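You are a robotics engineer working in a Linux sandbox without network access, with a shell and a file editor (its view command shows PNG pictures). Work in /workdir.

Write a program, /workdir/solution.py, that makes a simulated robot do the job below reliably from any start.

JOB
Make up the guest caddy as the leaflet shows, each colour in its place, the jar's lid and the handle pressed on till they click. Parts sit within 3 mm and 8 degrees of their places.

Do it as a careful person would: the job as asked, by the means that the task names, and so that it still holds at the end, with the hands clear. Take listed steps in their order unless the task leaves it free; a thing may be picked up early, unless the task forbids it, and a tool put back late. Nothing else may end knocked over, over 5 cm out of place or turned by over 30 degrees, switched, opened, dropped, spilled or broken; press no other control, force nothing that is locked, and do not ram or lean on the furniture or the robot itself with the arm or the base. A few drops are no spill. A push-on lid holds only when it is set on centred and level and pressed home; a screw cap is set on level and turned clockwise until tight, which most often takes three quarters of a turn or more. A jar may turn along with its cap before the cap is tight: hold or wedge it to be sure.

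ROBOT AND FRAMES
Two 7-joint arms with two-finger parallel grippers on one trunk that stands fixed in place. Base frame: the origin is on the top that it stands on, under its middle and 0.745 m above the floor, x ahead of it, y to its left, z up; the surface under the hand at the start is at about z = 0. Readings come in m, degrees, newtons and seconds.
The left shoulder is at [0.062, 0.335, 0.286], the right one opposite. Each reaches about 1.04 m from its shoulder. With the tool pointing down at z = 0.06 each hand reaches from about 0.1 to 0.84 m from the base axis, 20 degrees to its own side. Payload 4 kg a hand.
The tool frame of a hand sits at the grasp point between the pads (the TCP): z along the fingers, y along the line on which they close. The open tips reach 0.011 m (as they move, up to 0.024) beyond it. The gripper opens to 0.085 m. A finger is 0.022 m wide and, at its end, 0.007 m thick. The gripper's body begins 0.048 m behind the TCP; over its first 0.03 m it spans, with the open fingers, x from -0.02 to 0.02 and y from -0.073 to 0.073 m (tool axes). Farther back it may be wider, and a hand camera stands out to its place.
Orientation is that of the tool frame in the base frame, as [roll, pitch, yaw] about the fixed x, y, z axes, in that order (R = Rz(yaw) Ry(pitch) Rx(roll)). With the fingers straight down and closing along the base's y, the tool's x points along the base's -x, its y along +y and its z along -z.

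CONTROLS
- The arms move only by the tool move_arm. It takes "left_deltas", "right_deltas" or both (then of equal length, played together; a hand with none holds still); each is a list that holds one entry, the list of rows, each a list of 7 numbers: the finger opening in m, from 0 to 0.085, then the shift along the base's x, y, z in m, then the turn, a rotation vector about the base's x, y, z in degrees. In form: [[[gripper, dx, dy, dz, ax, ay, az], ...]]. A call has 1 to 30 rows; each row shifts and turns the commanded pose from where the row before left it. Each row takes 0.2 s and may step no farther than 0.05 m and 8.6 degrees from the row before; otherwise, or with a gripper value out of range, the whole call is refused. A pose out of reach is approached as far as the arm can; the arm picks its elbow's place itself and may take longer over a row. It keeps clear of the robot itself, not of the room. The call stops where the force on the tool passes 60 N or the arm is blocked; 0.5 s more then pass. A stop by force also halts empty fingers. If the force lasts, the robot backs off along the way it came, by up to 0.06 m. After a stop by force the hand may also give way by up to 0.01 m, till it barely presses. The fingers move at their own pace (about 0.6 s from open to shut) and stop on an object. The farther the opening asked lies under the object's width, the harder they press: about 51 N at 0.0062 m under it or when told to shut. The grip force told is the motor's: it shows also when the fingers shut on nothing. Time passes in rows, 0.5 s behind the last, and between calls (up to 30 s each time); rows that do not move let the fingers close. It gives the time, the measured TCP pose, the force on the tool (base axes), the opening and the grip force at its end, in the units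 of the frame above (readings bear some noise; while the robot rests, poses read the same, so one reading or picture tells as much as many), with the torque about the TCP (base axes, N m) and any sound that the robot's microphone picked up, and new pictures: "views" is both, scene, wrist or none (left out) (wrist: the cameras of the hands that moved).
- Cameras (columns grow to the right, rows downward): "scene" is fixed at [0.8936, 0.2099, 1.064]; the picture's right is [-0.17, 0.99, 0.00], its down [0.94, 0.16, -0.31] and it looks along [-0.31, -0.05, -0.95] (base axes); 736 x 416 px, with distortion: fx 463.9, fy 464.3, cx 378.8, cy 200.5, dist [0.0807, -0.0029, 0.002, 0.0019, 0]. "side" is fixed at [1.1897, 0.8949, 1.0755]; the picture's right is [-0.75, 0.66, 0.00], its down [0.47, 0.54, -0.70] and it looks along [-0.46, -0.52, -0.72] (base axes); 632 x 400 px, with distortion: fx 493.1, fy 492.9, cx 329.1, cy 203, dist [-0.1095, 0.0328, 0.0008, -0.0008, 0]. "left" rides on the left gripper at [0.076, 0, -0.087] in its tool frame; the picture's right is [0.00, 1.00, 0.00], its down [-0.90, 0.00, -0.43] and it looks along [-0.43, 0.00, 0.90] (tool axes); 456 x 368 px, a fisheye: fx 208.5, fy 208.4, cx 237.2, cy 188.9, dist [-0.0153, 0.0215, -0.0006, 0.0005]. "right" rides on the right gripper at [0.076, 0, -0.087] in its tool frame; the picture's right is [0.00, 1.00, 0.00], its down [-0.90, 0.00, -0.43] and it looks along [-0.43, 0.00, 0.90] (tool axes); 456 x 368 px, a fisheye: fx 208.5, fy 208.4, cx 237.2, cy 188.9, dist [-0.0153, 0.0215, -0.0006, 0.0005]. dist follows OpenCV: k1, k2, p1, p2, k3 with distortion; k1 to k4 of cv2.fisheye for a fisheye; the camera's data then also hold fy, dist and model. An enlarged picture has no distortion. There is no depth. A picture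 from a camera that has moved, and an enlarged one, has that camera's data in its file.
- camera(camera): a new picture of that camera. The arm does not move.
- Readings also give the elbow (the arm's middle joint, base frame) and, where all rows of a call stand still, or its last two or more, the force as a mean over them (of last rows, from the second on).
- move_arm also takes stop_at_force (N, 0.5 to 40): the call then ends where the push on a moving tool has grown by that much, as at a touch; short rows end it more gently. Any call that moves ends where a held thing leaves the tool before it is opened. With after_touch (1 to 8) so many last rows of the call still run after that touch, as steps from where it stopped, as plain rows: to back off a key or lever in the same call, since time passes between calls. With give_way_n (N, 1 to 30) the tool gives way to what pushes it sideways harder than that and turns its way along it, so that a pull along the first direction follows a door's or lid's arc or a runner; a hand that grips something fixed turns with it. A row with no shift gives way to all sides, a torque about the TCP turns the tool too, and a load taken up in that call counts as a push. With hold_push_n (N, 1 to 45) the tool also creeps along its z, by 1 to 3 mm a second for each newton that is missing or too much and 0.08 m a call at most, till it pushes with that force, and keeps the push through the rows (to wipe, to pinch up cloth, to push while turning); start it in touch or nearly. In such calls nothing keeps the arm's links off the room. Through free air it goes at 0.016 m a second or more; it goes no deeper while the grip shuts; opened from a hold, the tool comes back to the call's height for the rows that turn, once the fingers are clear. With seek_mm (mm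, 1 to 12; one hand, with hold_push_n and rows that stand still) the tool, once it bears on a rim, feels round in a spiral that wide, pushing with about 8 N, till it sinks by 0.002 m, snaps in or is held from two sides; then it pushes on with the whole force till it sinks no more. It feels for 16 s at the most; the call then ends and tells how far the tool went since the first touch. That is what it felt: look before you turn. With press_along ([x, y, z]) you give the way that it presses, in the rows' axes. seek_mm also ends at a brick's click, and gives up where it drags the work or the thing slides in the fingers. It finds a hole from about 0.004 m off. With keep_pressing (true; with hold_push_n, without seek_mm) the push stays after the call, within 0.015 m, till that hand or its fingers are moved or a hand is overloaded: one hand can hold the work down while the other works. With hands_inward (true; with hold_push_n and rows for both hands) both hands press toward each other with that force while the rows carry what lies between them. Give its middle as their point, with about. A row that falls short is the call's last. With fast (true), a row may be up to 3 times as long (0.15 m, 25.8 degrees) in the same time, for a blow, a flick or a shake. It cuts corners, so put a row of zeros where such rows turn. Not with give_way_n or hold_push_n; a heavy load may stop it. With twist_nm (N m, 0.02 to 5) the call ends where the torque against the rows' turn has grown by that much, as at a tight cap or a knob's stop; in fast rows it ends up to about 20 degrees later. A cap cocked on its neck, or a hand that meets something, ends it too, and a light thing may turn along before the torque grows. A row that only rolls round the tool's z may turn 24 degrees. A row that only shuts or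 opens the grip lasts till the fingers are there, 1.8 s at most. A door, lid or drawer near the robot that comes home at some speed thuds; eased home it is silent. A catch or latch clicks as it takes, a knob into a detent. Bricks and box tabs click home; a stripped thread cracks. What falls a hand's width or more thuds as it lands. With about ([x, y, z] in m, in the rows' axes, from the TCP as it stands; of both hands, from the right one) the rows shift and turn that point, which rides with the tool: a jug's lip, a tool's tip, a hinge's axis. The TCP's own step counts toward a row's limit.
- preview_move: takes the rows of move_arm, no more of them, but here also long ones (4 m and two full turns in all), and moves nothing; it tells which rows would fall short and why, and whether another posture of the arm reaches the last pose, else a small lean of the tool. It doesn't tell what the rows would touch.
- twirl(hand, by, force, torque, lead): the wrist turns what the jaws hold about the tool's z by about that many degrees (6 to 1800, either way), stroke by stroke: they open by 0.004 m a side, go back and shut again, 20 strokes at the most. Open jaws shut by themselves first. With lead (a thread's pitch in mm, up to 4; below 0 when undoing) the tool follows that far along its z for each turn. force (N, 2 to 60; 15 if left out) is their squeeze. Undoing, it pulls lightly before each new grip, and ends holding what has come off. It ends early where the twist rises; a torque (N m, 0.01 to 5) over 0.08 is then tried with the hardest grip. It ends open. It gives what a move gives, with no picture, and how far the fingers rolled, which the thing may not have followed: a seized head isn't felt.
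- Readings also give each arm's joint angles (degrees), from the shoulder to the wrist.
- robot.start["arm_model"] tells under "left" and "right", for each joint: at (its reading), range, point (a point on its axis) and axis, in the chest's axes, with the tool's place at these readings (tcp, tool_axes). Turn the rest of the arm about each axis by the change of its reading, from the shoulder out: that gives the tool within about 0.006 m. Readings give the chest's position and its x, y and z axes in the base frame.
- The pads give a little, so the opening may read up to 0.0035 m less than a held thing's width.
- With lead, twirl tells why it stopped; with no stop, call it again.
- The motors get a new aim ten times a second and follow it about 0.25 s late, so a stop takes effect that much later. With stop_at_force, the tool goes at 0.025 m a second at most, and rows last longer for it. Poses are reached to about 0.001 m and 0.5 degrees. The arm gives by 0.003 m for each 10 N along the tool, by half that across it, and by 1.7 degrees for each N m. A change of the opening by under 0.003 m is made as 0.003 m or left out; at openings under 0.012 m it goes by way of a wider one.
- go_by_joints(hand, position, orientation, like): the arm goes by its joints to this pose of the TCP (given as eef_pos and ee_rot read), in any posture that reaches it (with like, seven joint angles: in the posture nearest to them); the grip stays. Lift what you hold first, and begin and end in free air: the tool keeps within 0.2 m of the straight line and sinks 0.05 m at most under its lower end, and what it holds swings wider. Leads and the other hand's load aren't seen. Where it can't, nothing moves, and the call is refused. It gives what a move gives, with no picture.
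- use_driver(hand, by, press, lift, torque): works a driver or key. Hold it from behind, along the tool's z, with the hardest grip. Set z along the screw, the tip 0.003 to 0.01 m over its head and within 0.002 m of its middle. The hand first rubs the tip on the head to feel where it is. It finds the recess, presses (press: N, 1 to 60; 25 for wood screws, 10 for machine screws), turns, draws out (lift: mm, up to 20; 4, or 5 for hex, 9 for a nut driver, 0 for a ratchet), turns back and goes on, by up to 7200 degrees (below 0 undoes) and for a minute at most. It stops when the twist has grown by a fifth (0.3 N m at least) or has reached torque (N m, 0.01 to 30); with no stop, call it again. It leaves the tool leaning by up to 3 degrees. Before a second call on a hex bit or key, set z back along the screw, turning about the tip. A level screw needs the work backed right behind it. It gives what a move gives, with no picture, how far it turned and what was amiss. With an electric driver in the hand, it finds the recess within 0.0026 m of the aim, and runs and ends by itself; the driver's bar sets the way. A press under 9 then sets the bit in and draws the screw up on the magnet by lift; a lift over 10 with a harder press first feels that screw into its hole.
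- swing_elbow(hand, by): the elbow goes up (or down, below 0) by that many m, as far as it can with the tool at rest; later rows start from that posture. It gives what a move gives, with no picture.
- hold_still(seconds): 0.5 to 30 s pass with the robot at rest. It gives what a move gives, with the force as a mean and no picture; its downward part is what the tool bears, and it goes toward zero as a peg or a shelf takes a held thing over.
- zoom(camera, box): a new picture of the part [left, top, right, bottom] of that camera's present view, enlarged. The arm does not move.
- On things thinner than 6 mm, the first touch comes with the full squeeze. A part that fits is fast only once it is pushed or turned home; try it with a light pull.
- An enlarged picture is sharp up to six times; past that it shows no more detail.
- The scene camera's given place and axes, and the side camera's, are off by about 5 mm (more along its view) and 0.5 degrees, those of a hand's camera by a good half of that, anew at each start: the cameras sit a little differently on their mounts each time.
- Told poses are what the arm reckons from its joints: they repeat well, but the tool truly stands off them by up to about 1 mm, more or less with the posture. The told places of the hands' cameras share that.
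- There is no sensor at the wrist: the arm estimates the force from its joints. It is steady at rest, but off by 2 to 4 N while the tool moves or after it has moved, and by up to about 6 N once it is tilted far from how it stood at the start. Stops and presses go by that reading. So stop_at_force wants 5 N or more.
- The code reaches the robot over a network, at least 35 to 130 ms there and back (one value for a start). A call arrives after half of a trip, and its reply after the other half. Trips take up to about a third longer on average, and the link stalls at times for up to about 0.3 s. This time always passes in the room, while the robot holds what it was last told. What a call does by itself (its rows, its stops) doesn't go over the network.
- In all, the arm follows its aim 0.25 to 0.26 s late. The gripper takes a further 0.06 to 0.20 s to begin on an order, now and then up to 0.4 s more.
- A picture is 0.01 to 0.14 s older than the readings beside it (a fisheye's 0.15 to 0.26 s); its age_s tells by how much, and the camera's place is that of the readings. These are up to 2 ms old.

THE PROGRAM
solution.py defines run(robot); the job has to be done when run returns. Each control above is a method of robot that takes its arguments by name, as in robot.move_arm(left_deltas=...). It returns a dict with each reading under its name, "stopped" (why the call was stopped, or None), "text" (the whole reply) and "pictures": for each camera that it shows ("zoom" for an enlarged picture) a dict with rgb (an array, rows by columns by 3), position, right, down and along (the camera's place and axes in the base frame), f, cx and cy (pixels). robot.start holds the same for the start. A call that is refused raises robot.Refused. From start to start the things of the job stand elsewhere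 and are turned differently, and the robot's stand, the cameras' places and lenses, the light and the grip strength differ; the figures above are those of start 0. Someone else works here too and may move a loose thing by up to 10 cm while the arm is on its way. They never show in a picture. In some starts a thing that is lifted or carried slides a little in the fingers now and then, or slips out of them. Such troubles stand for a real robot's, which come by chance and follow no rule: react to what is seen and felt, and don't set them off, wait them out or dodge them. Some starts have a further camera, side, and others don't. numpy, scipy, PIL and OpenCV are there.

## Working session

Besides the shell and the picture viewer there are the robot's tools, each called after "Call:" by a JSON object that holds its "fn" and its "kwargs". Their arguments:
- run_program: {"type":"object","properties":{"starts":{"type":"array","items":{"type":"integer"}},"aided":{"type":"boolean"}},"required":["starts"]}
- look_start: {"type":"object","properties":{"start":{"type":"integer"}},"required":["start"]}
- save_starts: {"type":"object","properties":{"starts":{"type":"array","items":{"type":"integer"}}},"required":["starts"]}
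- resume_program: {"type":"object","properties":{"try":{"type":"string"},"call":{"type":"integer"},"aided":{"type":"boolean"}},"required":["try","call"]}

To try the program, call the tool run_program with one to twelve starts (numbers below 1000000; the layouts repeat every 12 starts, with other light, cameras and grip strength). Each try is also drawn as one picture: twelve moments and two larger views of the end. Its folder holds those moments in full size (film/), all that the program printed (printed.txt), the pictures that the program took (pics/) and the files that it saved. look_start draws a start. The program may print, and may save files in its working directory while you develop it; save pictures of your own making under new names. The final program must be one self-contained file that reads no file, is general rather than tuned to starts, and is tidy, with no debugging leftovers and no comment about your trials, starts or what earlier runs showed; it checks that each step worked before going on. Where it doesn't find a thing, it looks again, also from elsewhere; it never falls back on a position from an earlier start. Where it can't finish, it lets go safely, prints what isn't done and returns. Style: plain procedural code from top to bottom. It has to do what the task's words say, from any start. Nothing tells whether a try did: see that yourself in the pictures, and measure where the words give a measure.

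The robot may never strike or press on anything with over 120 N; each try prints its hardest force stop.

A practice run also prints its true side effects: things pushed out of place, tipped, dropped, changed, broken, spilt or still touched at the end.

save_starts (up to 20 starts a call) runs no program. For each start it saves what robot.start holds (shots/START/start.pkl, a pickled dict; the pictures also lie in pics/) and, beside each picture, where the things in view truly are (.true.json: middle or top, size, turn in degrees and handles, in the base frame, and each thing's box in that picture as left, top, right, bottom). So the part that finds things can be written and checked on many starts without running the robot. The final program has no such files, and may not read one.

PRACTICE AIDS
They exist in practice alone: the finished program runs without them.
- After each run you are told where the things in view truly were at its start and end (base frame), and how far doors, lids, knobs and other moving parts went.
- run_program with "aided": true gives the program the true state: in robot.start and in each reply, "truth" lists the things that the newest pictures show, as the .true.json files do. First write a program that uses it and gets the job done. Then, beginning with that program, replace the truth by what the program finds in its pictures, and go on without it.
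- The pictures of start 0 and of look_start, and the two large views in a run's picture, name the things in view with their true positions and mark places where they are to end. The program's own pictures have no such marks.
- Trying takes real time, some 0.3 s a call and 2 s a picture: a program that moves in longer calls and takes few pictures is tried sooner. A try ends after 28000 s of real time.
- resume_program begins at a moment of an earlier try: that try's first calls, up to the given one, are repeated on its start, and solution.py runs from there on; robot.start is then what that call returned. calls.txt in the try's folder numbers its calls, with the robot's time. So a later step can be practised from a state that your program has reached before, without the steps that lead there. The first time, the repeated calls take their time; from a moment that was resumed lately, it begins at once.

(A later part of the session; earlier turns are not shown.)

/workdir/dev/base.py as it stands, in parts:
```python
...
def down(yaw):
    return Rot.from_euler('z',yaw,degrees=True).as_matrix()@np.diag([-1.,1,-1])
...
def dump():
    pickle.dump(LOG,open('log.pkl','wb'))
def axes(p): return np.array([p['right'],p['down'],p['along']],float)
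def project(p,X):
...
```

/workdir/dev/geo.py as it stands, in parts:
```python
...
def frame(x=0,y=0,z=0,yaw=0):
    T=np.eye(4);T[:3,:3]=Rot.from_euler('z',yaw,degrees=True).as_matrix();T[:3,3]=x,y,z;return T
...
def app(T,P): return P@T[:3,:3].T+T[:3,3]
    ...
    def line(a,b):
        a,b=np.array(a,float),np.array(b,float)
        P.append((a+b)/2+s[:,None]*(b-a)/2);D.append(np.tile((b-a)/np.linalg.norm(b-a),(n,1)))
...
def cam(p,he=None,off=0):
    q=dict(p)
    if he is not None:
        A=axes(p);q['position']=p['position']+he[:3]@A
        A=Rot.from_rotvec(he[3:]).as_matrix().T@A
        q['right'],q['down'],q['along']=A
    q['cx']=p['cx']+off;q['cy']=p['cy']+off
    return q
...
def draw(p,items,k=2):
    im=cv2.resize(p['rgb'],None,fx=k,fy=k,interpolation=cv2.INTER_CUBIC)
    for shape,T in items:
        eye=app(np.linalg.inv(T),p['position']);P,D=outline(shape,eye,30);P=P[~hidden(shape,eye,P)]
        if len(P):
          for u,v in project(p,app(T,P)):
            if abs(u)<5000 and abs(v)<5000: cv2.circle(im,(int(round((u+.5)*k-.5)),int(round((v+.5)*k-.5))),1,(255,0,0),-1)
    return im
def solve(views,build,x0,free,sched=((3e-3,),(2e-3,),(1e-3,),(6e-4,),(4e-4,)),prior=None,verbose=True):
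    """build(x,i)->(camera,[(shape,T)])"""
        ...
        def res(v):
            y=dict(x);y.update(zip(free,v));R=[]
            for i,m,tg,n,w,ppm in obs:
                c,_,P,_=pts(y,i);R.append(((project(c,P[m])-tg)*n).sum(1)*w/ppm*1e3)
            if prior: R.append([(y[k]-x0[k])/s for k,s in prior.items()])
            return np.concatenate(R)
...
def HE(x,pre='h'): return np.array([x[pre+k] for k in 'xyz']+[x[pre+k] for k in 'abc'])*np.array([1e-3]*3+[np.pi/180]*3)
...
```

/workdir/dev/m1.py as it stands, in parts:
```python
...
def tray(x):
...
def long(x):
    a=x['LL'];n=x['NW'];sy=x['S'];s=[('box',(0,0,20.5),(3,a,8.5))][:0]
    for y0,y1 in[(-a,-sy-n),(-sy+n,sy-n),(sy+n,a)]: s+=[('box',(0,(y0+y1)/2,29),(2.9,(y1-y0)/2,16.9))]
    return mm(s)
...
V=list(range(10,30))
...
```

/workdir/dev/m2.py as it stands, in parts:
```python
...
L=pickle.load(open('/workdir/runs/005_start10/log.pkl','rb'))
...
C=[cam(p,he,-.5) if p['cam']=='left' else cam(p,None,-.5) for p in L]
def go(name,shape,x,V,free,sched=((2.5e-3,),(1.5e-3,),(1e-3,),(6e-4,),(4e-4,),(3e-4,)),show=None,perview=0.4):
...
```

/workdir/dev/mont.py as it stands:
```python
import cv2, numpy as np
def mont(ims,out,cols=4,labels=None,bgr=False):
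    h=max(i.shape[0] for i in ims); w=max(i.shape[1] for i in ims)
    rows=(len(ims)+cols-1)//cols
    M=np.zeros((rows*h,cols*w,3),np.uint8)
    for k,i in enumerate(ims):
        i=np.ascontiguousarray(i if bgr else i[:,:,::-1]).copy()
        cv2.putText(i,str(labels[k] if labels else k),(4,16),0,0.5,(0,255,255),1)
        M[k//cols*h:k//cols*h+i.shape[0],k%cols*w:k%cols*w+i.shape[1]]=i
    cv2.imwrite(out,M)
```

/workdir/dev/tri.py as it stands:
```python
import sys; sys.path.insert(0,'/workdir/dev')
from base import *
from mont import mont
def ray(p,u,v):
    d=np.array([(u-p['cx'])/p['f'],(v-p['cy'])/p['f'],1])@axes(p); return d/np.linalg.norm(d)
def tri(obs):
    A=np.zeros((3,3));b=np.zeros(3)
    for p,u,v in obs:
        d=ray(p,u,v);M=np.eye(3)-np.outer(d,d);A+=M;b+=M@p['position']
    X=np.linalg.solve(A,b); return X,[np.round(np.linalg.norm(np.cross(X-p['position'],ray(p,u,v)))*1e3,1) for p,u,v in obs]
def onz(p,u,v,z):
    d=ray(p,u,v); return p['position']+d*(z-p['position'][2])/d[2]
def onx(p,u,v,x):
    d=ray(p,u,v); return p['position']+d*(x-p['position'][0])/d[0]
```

View /workdir/dev/a.png

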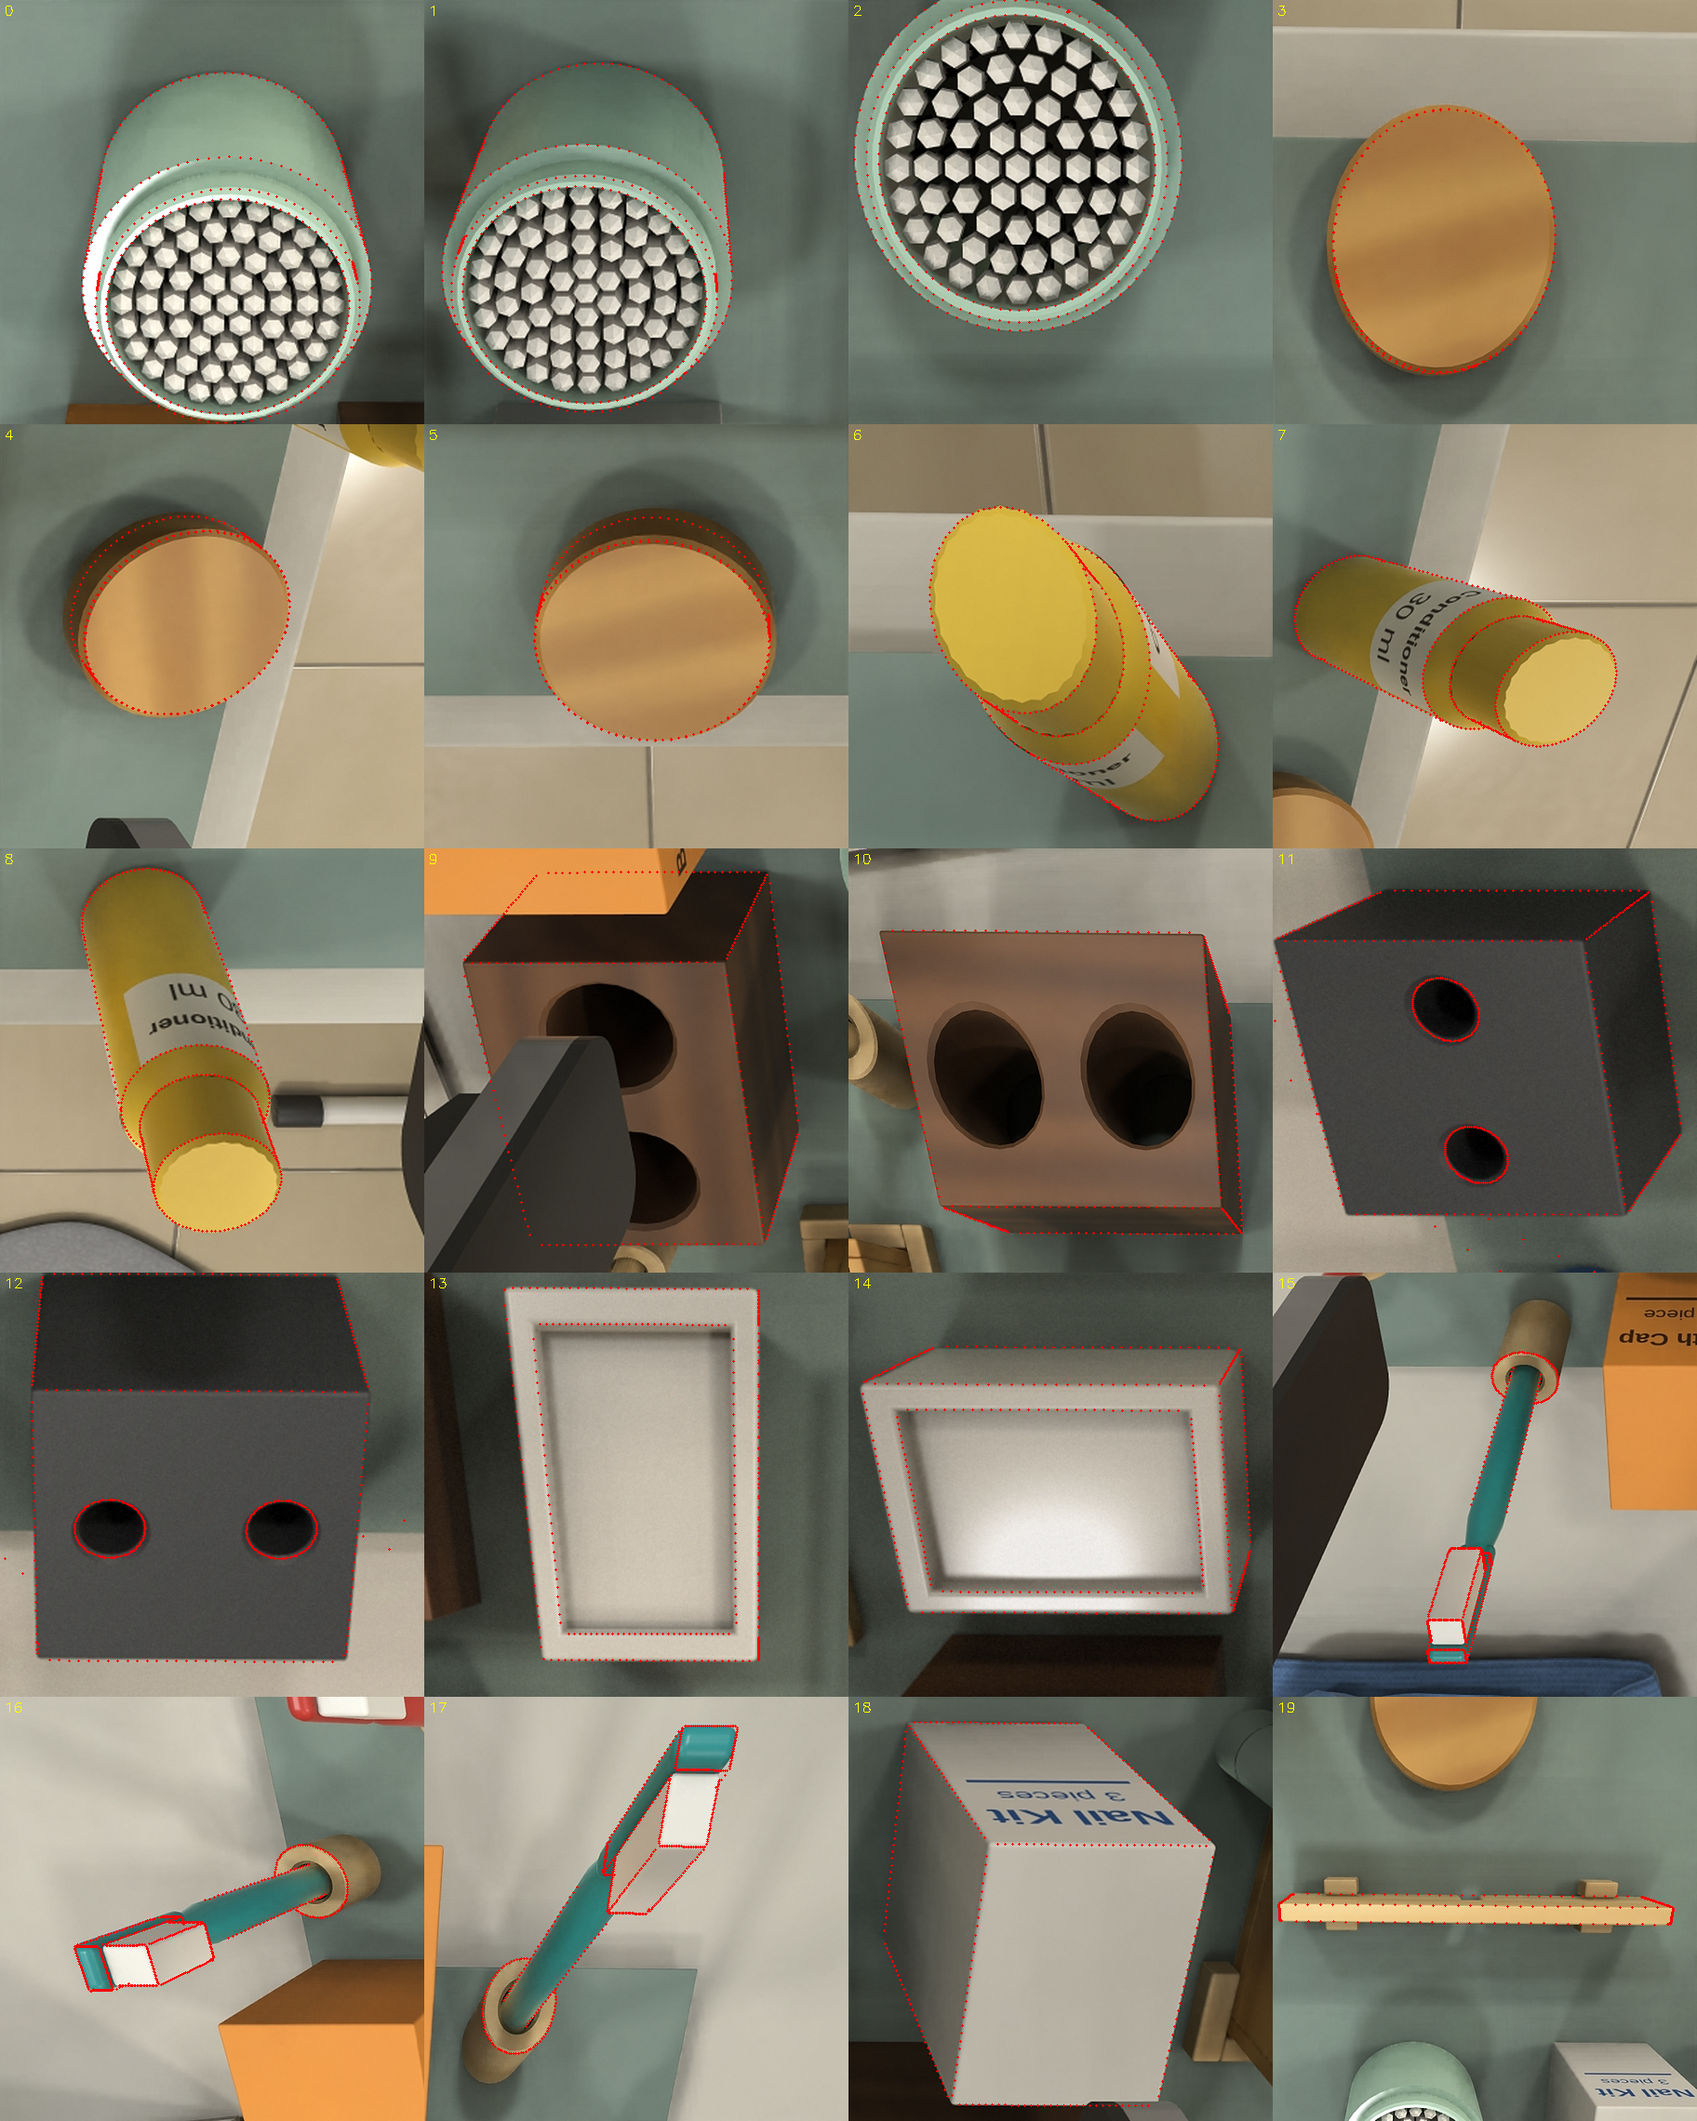

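```bash
cd /workdir/dev; sed -i 's|if prior: R.append(\[(y\[k\]-x0\[k\])/s for k,s in prior.items()\])|if prior: R.append(np.repeat([(y[k]-x0[k])/s*.1 for k,s in prior.items()],30))|' geo.py
cat > m3.py <<'E'
from m2 import *
ims=[]
lid=lambda x:[('cyl',(0,0,(12+x['H1'])/2),x['R'],(x['H1']-12)/2,2),('ring',(0,0,x['H']),x['R2'])]
ims+=go('lid',lid,dict(x=673,y=473.4,R=27.5,H1=25,H=26,R2=26.3),[40,48,56,57],['R','H1','H','R2'],show=[48,56],sched=((1e-3,),(7e-4,),(5e-4,),(4e-4,),(3e-4,)))
blk=lambda x:[('box',(0,0,34),(x['A'],x['B'],21.9))]+[('ring',(x['X'],g*x['Y'],56),x['R']) for g in(-1,1)]
ims+=go('block',blk,dict(x=437,y=415,A=29,B=41,X=0,Y=19.5,R=15),[42,50,58],['A','B','X','Y','R'],show=[50,58])
br=lambda x:[('tube',(0,0,75),x['R'],25,2),('box',(x['X'],0,x['Z']),(x['A'],x['B'],x['C'])),('box',(x['X2'],0,x['Z2']),(x['A2'],x['B2'],x['C2'])),('ring',(0,0,x['SZ']),x['SR'])]
ims+=go('brush',br,dict(x=425,y=554,R=5,X=0,Z=127,A=2.2,B=4.7,C=12.7,X2=6.6,Z2=127.5,A2=4.2,B2=3.8,C2=10,SZ=42,SR=10),[37,45,53],'R X A B X2 Z2 A2 B2 C2 SZ SR'.split(),show=[45,53],sched=((1.5e-3,),(1e-3,),(7e-4,),(4e-4,),(3e-4,)))
# scene and side cameras from the tray
import m1
x=pickle.load(open('x1.pkl','rb'))
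S={}
for nm,V in(('scene',[1]),('side',[3])):
    y=dict(x,**{'c'+k:0 for k in 'xyzabc'})
    def build(y,i): return cam(L[i],HE(y,'c'),-.5),[(m1.tray(y),frame(.545,.21)),(m1.long(y),frame(.6682,.21))]
    y=solve(V,build,y,['c'+k for k in 'ab'],sched=[(12e-3,),(8e-3,),(6e-3,),(4e-3,),(3e-3,),(2e-3,)],verbose=False)
    y=solve(V,build,y,['c'+k for k in 'xyzabc'],sched=[(3e-3,),(2e-3,),(1e-3,),(1e-3,)],prior={'c'+k:s for k,s in zip('xyzabc',[5,5,8,.5,.5,.5])})
    S[nm]=HE(y,'c');ims.append(draw(*build(y,V[0]),k=1)[:,90:546] if nm=='side' else draw(*build(y,V[0]),k=1)[:,140:596])
for i,p in enumerate(L):
    if p['cam'] in S: C[i]=cam(p,S[p['cam']],-.5)
def handle(x):
    s=[('cyl',(0,0,x['Z']),x['GR'],x['GL'],1),('tube',(0,0,x['Z']),x['R'],115,1)]
    for g in(-1,1): s+=[('tube',(0,g*138.5,80),x['R'],35,2),('ring',(0,g*138.5,x['SZ']),x['SR'])]
    return s
ims+=go('handle',handle,dict(x=422,y=210,Z=138,GR=9,GL=50,R=4,SZ=36,SR=10),[0,2,9,30,35,15,25],'Z GR GL R SZ SR'.split(),show=[2,9,35,15],sched=((3e-3,),(2e-3,),(1.5e-3,),(1e-3,),(6e-4,)))
mont([i[:456,:456] for i in ims],'a.png',4)
pickle.dump(C,open('C.pkl','wb'))
E
python3 m3.py
```

```text
lid {'x': 670.94, 'y': 473.75, 'R': 27.45, 'H1': 25.04, 'H': 26.87, 'R2': 26.07}
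block {'x': 436.38, 'y': 414.58, 'A': 28.75, 'B': 40.98, 'X': 0.16, 'Y': 19.62, 'R': 14.53}
brush {'x': 425.57, 'y': 553.75, 'R': 4.89, 'X': 0.11, 'A': 2.04, 'B': 4.48, 'X2': 6.35, 'Z2': 127.77, 'A2': 4.22, 'B2': 4.05, 'C2': 10.02, 'SZ': 42.2, 'SR': 10.94}
{'cx': 1.86, 'cy': -0.3, 'cz': -8.64, 'ca': 0.27, 'cb': 0.33, 'cc': -0.09} n 737 med 0.098
{'cx': 7.72, 'cy': -7.97, 'cz': -3.73, 'ca': -0.22, 'cb': -0.3, 'cc': 0.52} n 884 med 0.199
handle {'x': 421.39, 'y': 210.19, 'Z': 137.73, 'GR': 8.94, 'GL': 50.01, 'R': 3.93, 'SZ': 37.48, 'SR': 9.93}
```

View /workdir/dev/a.png

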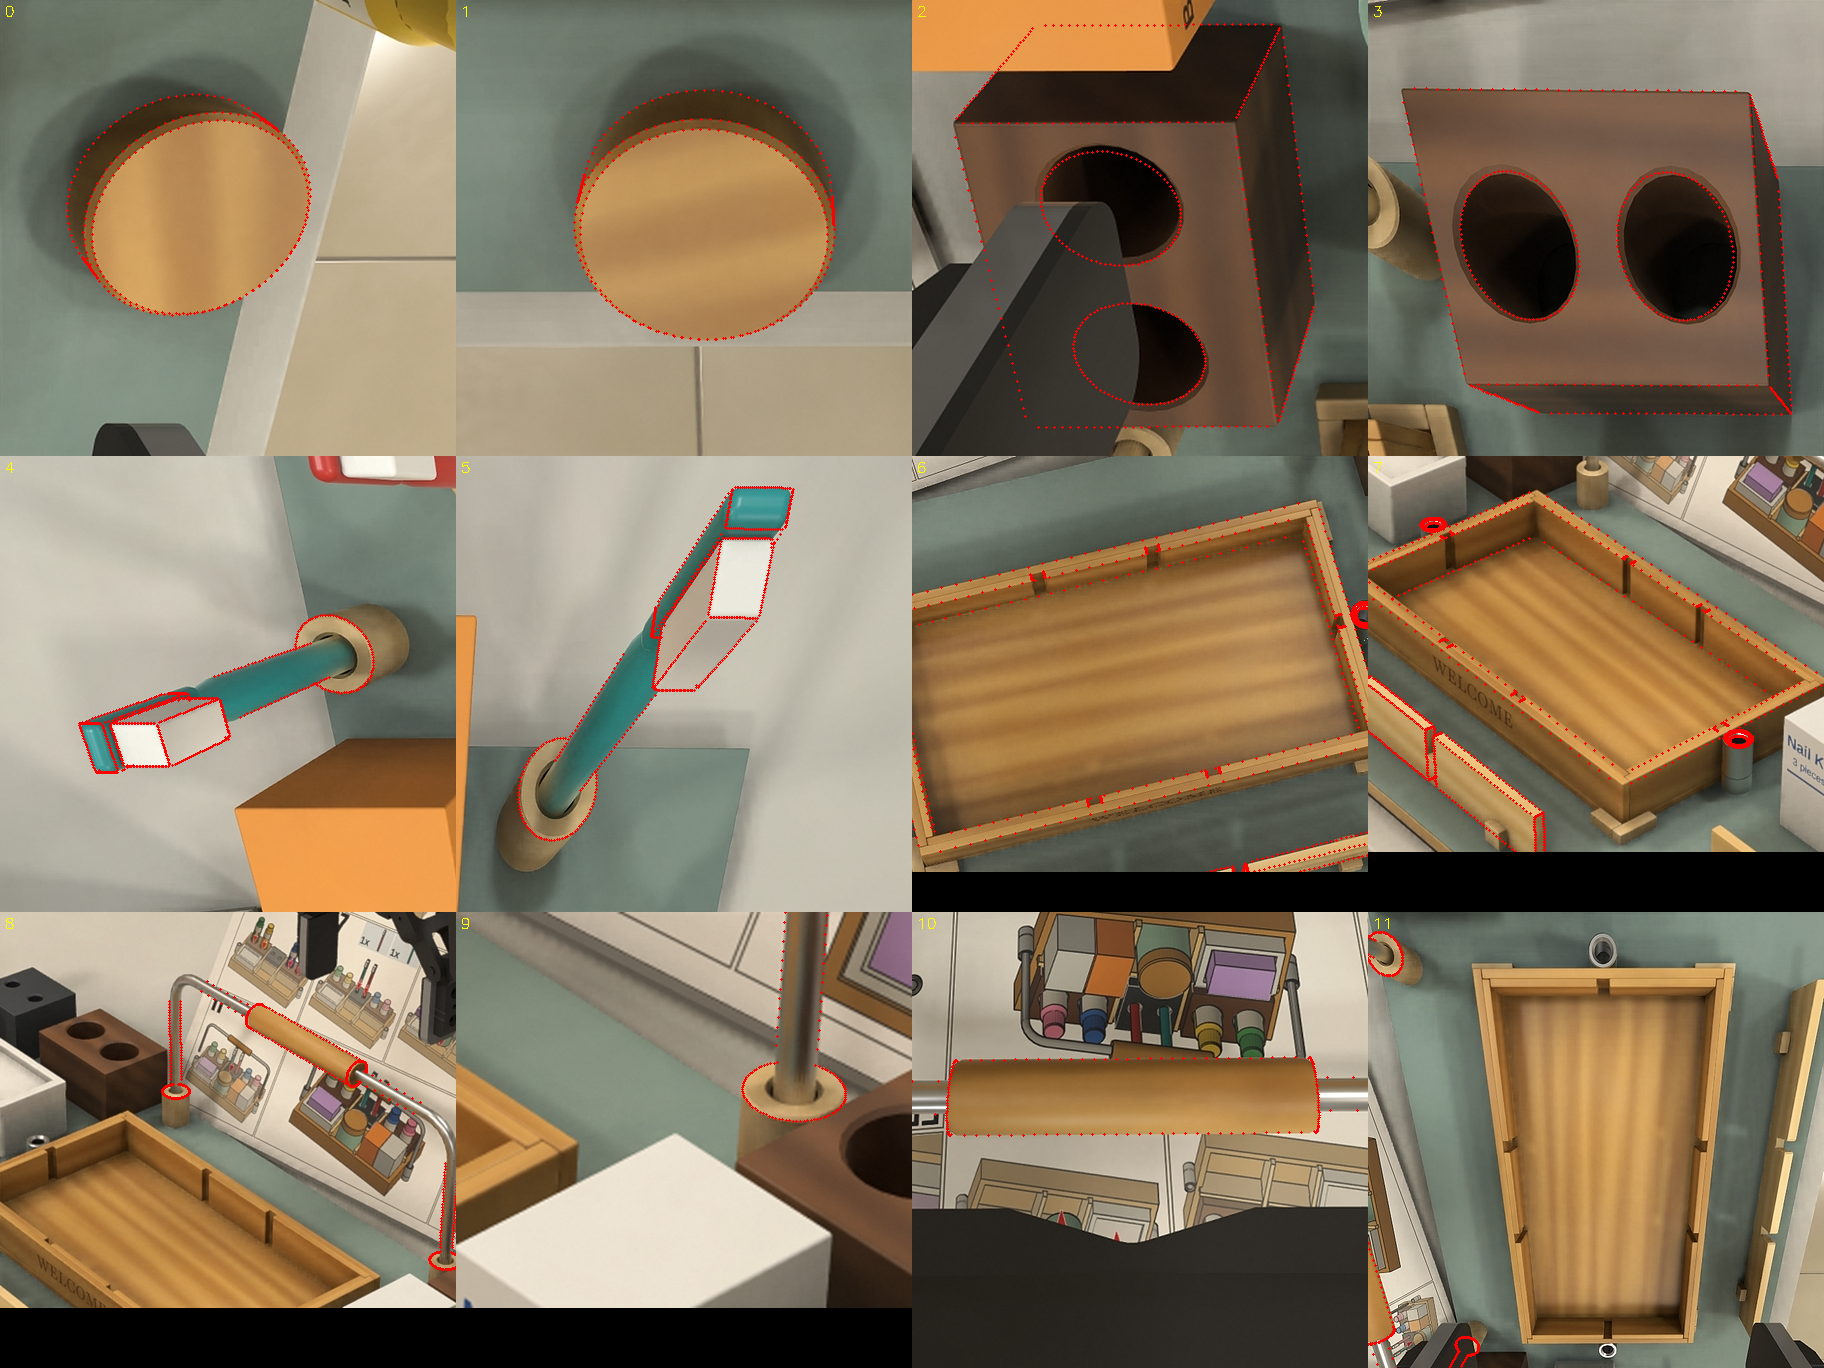

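```bash
cd /workdir
cd dev; cat > m4.py <<'E'
from geo import *
def TR(s):
    k=s%12
    if k in(2,6): c=np.array([.550,-.041])
    elif k==5: c=np.array([.585,-.076])
    else: return frame(.545,.21)
    c=c-.123*np.array([1,-1])/2**.5; return frame(*c,0,-45)
def rect(p,T,z,x0=-.45,x1=.2,y0=-.5,y1=.5,res=.002):
    X,Y=np.meshgrid(np.arange(x0,x1,res),np.arange(y0,y1,res),indexing='ij')
    uv=project(p,app(T,np.c_[X.ravel(),Y.ravel(),np.full(X.size,z)])).reshape(*X.shape,2).astype(np.float32)
    return cv2.remap(p['rgb'],uv[...,0],uv[...,1],cv2.INTER_LINEAR)
if __name__=='__main__':
    ims=[]
    for s in range(12):
        d=pickle.load(open(f'../shots/{s}/start.pkl','rb'))
        im=rect(d['pictures']['scene'],TR(s),.012,x0=-.4,res=.0022)
        for x in(-.3,-.2,-.15,0,.15): cv2.line(im,(0,int((x+.4)/.0022)),(500,int((x+.4)/.0022)),(255,0,0),1)
        for y in(-.4,-.2,0,.2,.4): cv2.line(im,(int((y+.5)/.0022),0),(int((y+.5)/.0022),500),(255,0,0),1)
        ims.append(im)
    mont(ims,'a.png',4)
    d=pickle.load(open('../shots/0/start.pkl','rb'))['pictures']
    from scipy.optimize import least_squares
    for a,b in[((547,35),(490,130)),((340,113),(345,165)),((504,153),(437,228)),((351,-3),(388,79))]:
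        o=least_squares(lambda X:np.r_[project(d['scene'],X)[0]-a,project(d['side'],X)[0]-b],[.3,.2,.1]);print(o.x-[.545,.21,0],o.fun)
E
python3 m4.py
```

```text
[-0.2716  0.2142  0.3269] [ 2.6567 -5.5398 -6.8822  6.0527]
[-0.2054 -0.1994 -0.0021] [-0.9244  1.5676  2.0834 -1.1093]
[-0.1424  0.2134  0.0701] [ 1.6238 -2.9559 -3.439   2.1434]
[-0.3322 -0.1744  0.2757] [ 0.7845 -1.4466 -2.0368  1.5702]
```

View /workdir/dev/a.png

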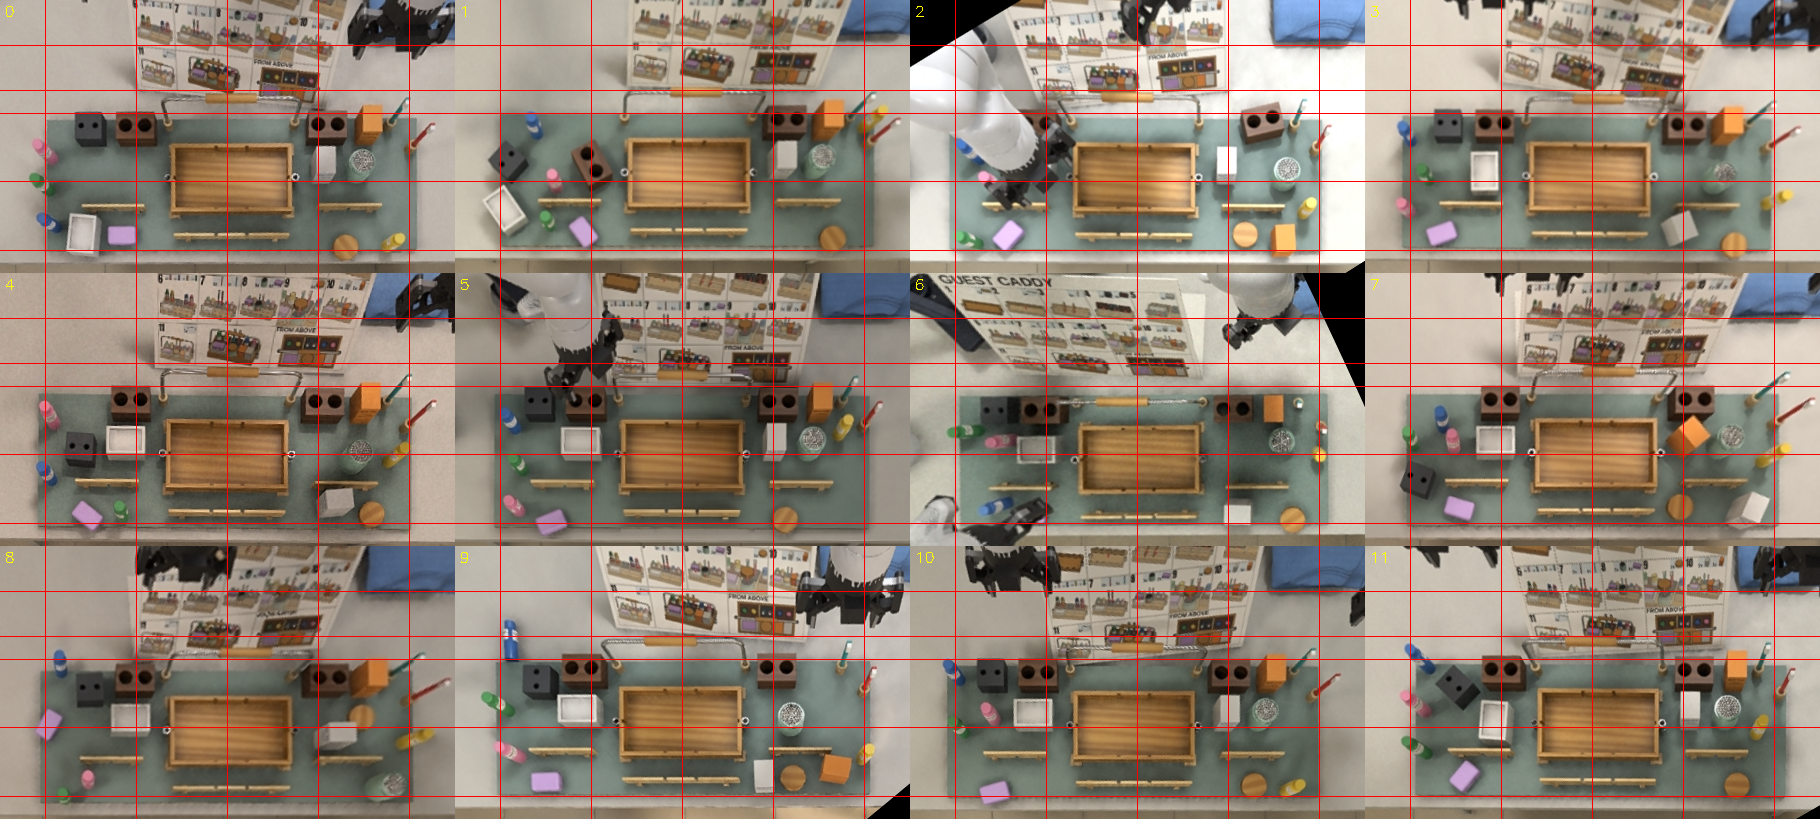

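```bash
cd /workdir
cd dev; python3 - <<'E'
from m4 import *
ims=[]
for s in [0,2,5,6,9,10,18,29,23]:
    d=pickle.load(open(f'../shots/{s}/start.pkl','rb'));p=d['pictures']['side'];im=p['rgb'].copy();T=TR(s)
    P=app(T,np.array([[-.135,-.24,0],[-.135,.24,0],[-.255,.24,.29],[-.255,-.24,.29]]))
    cv2.polylines(im,[project(p,P).round().astype(np.int32)],True,(255,0,0),1);ims.append(im)
    print(s,p['position'],d['pictures']['scene']['position'])
mont(ims,'a.png',3)
E
```

```text
0 [1.1897 0.8949 1.0755] [0.8936 0.2099 1.064 ]
2 [1.7431 0.4425 1.2329] [ 0.8142 -0.0909  1.0498]
5 [1.2012 0.1725 0.7416] [ 0.8252 -0.3238  1.3515]
6 [1.1964 0.0038 0.7628] [0.6123 0.3429 1.0132]
9 [1.0792 1.0113 1.0247] [0.8828 0.4078 1.054 ]
10 [1.264  1.1169 0.8328] [0.8641 0.1357 1.0809]
18 [1.1421 0.0738 0.8128] [0.4776 0.2505 1.0397]
29 [1.5661 0.041  0.9204] [0.523  0.0647 1.0729]
23 [0.903  0.8924 0.7506] [0.8761 0.3553 1.0739]
```

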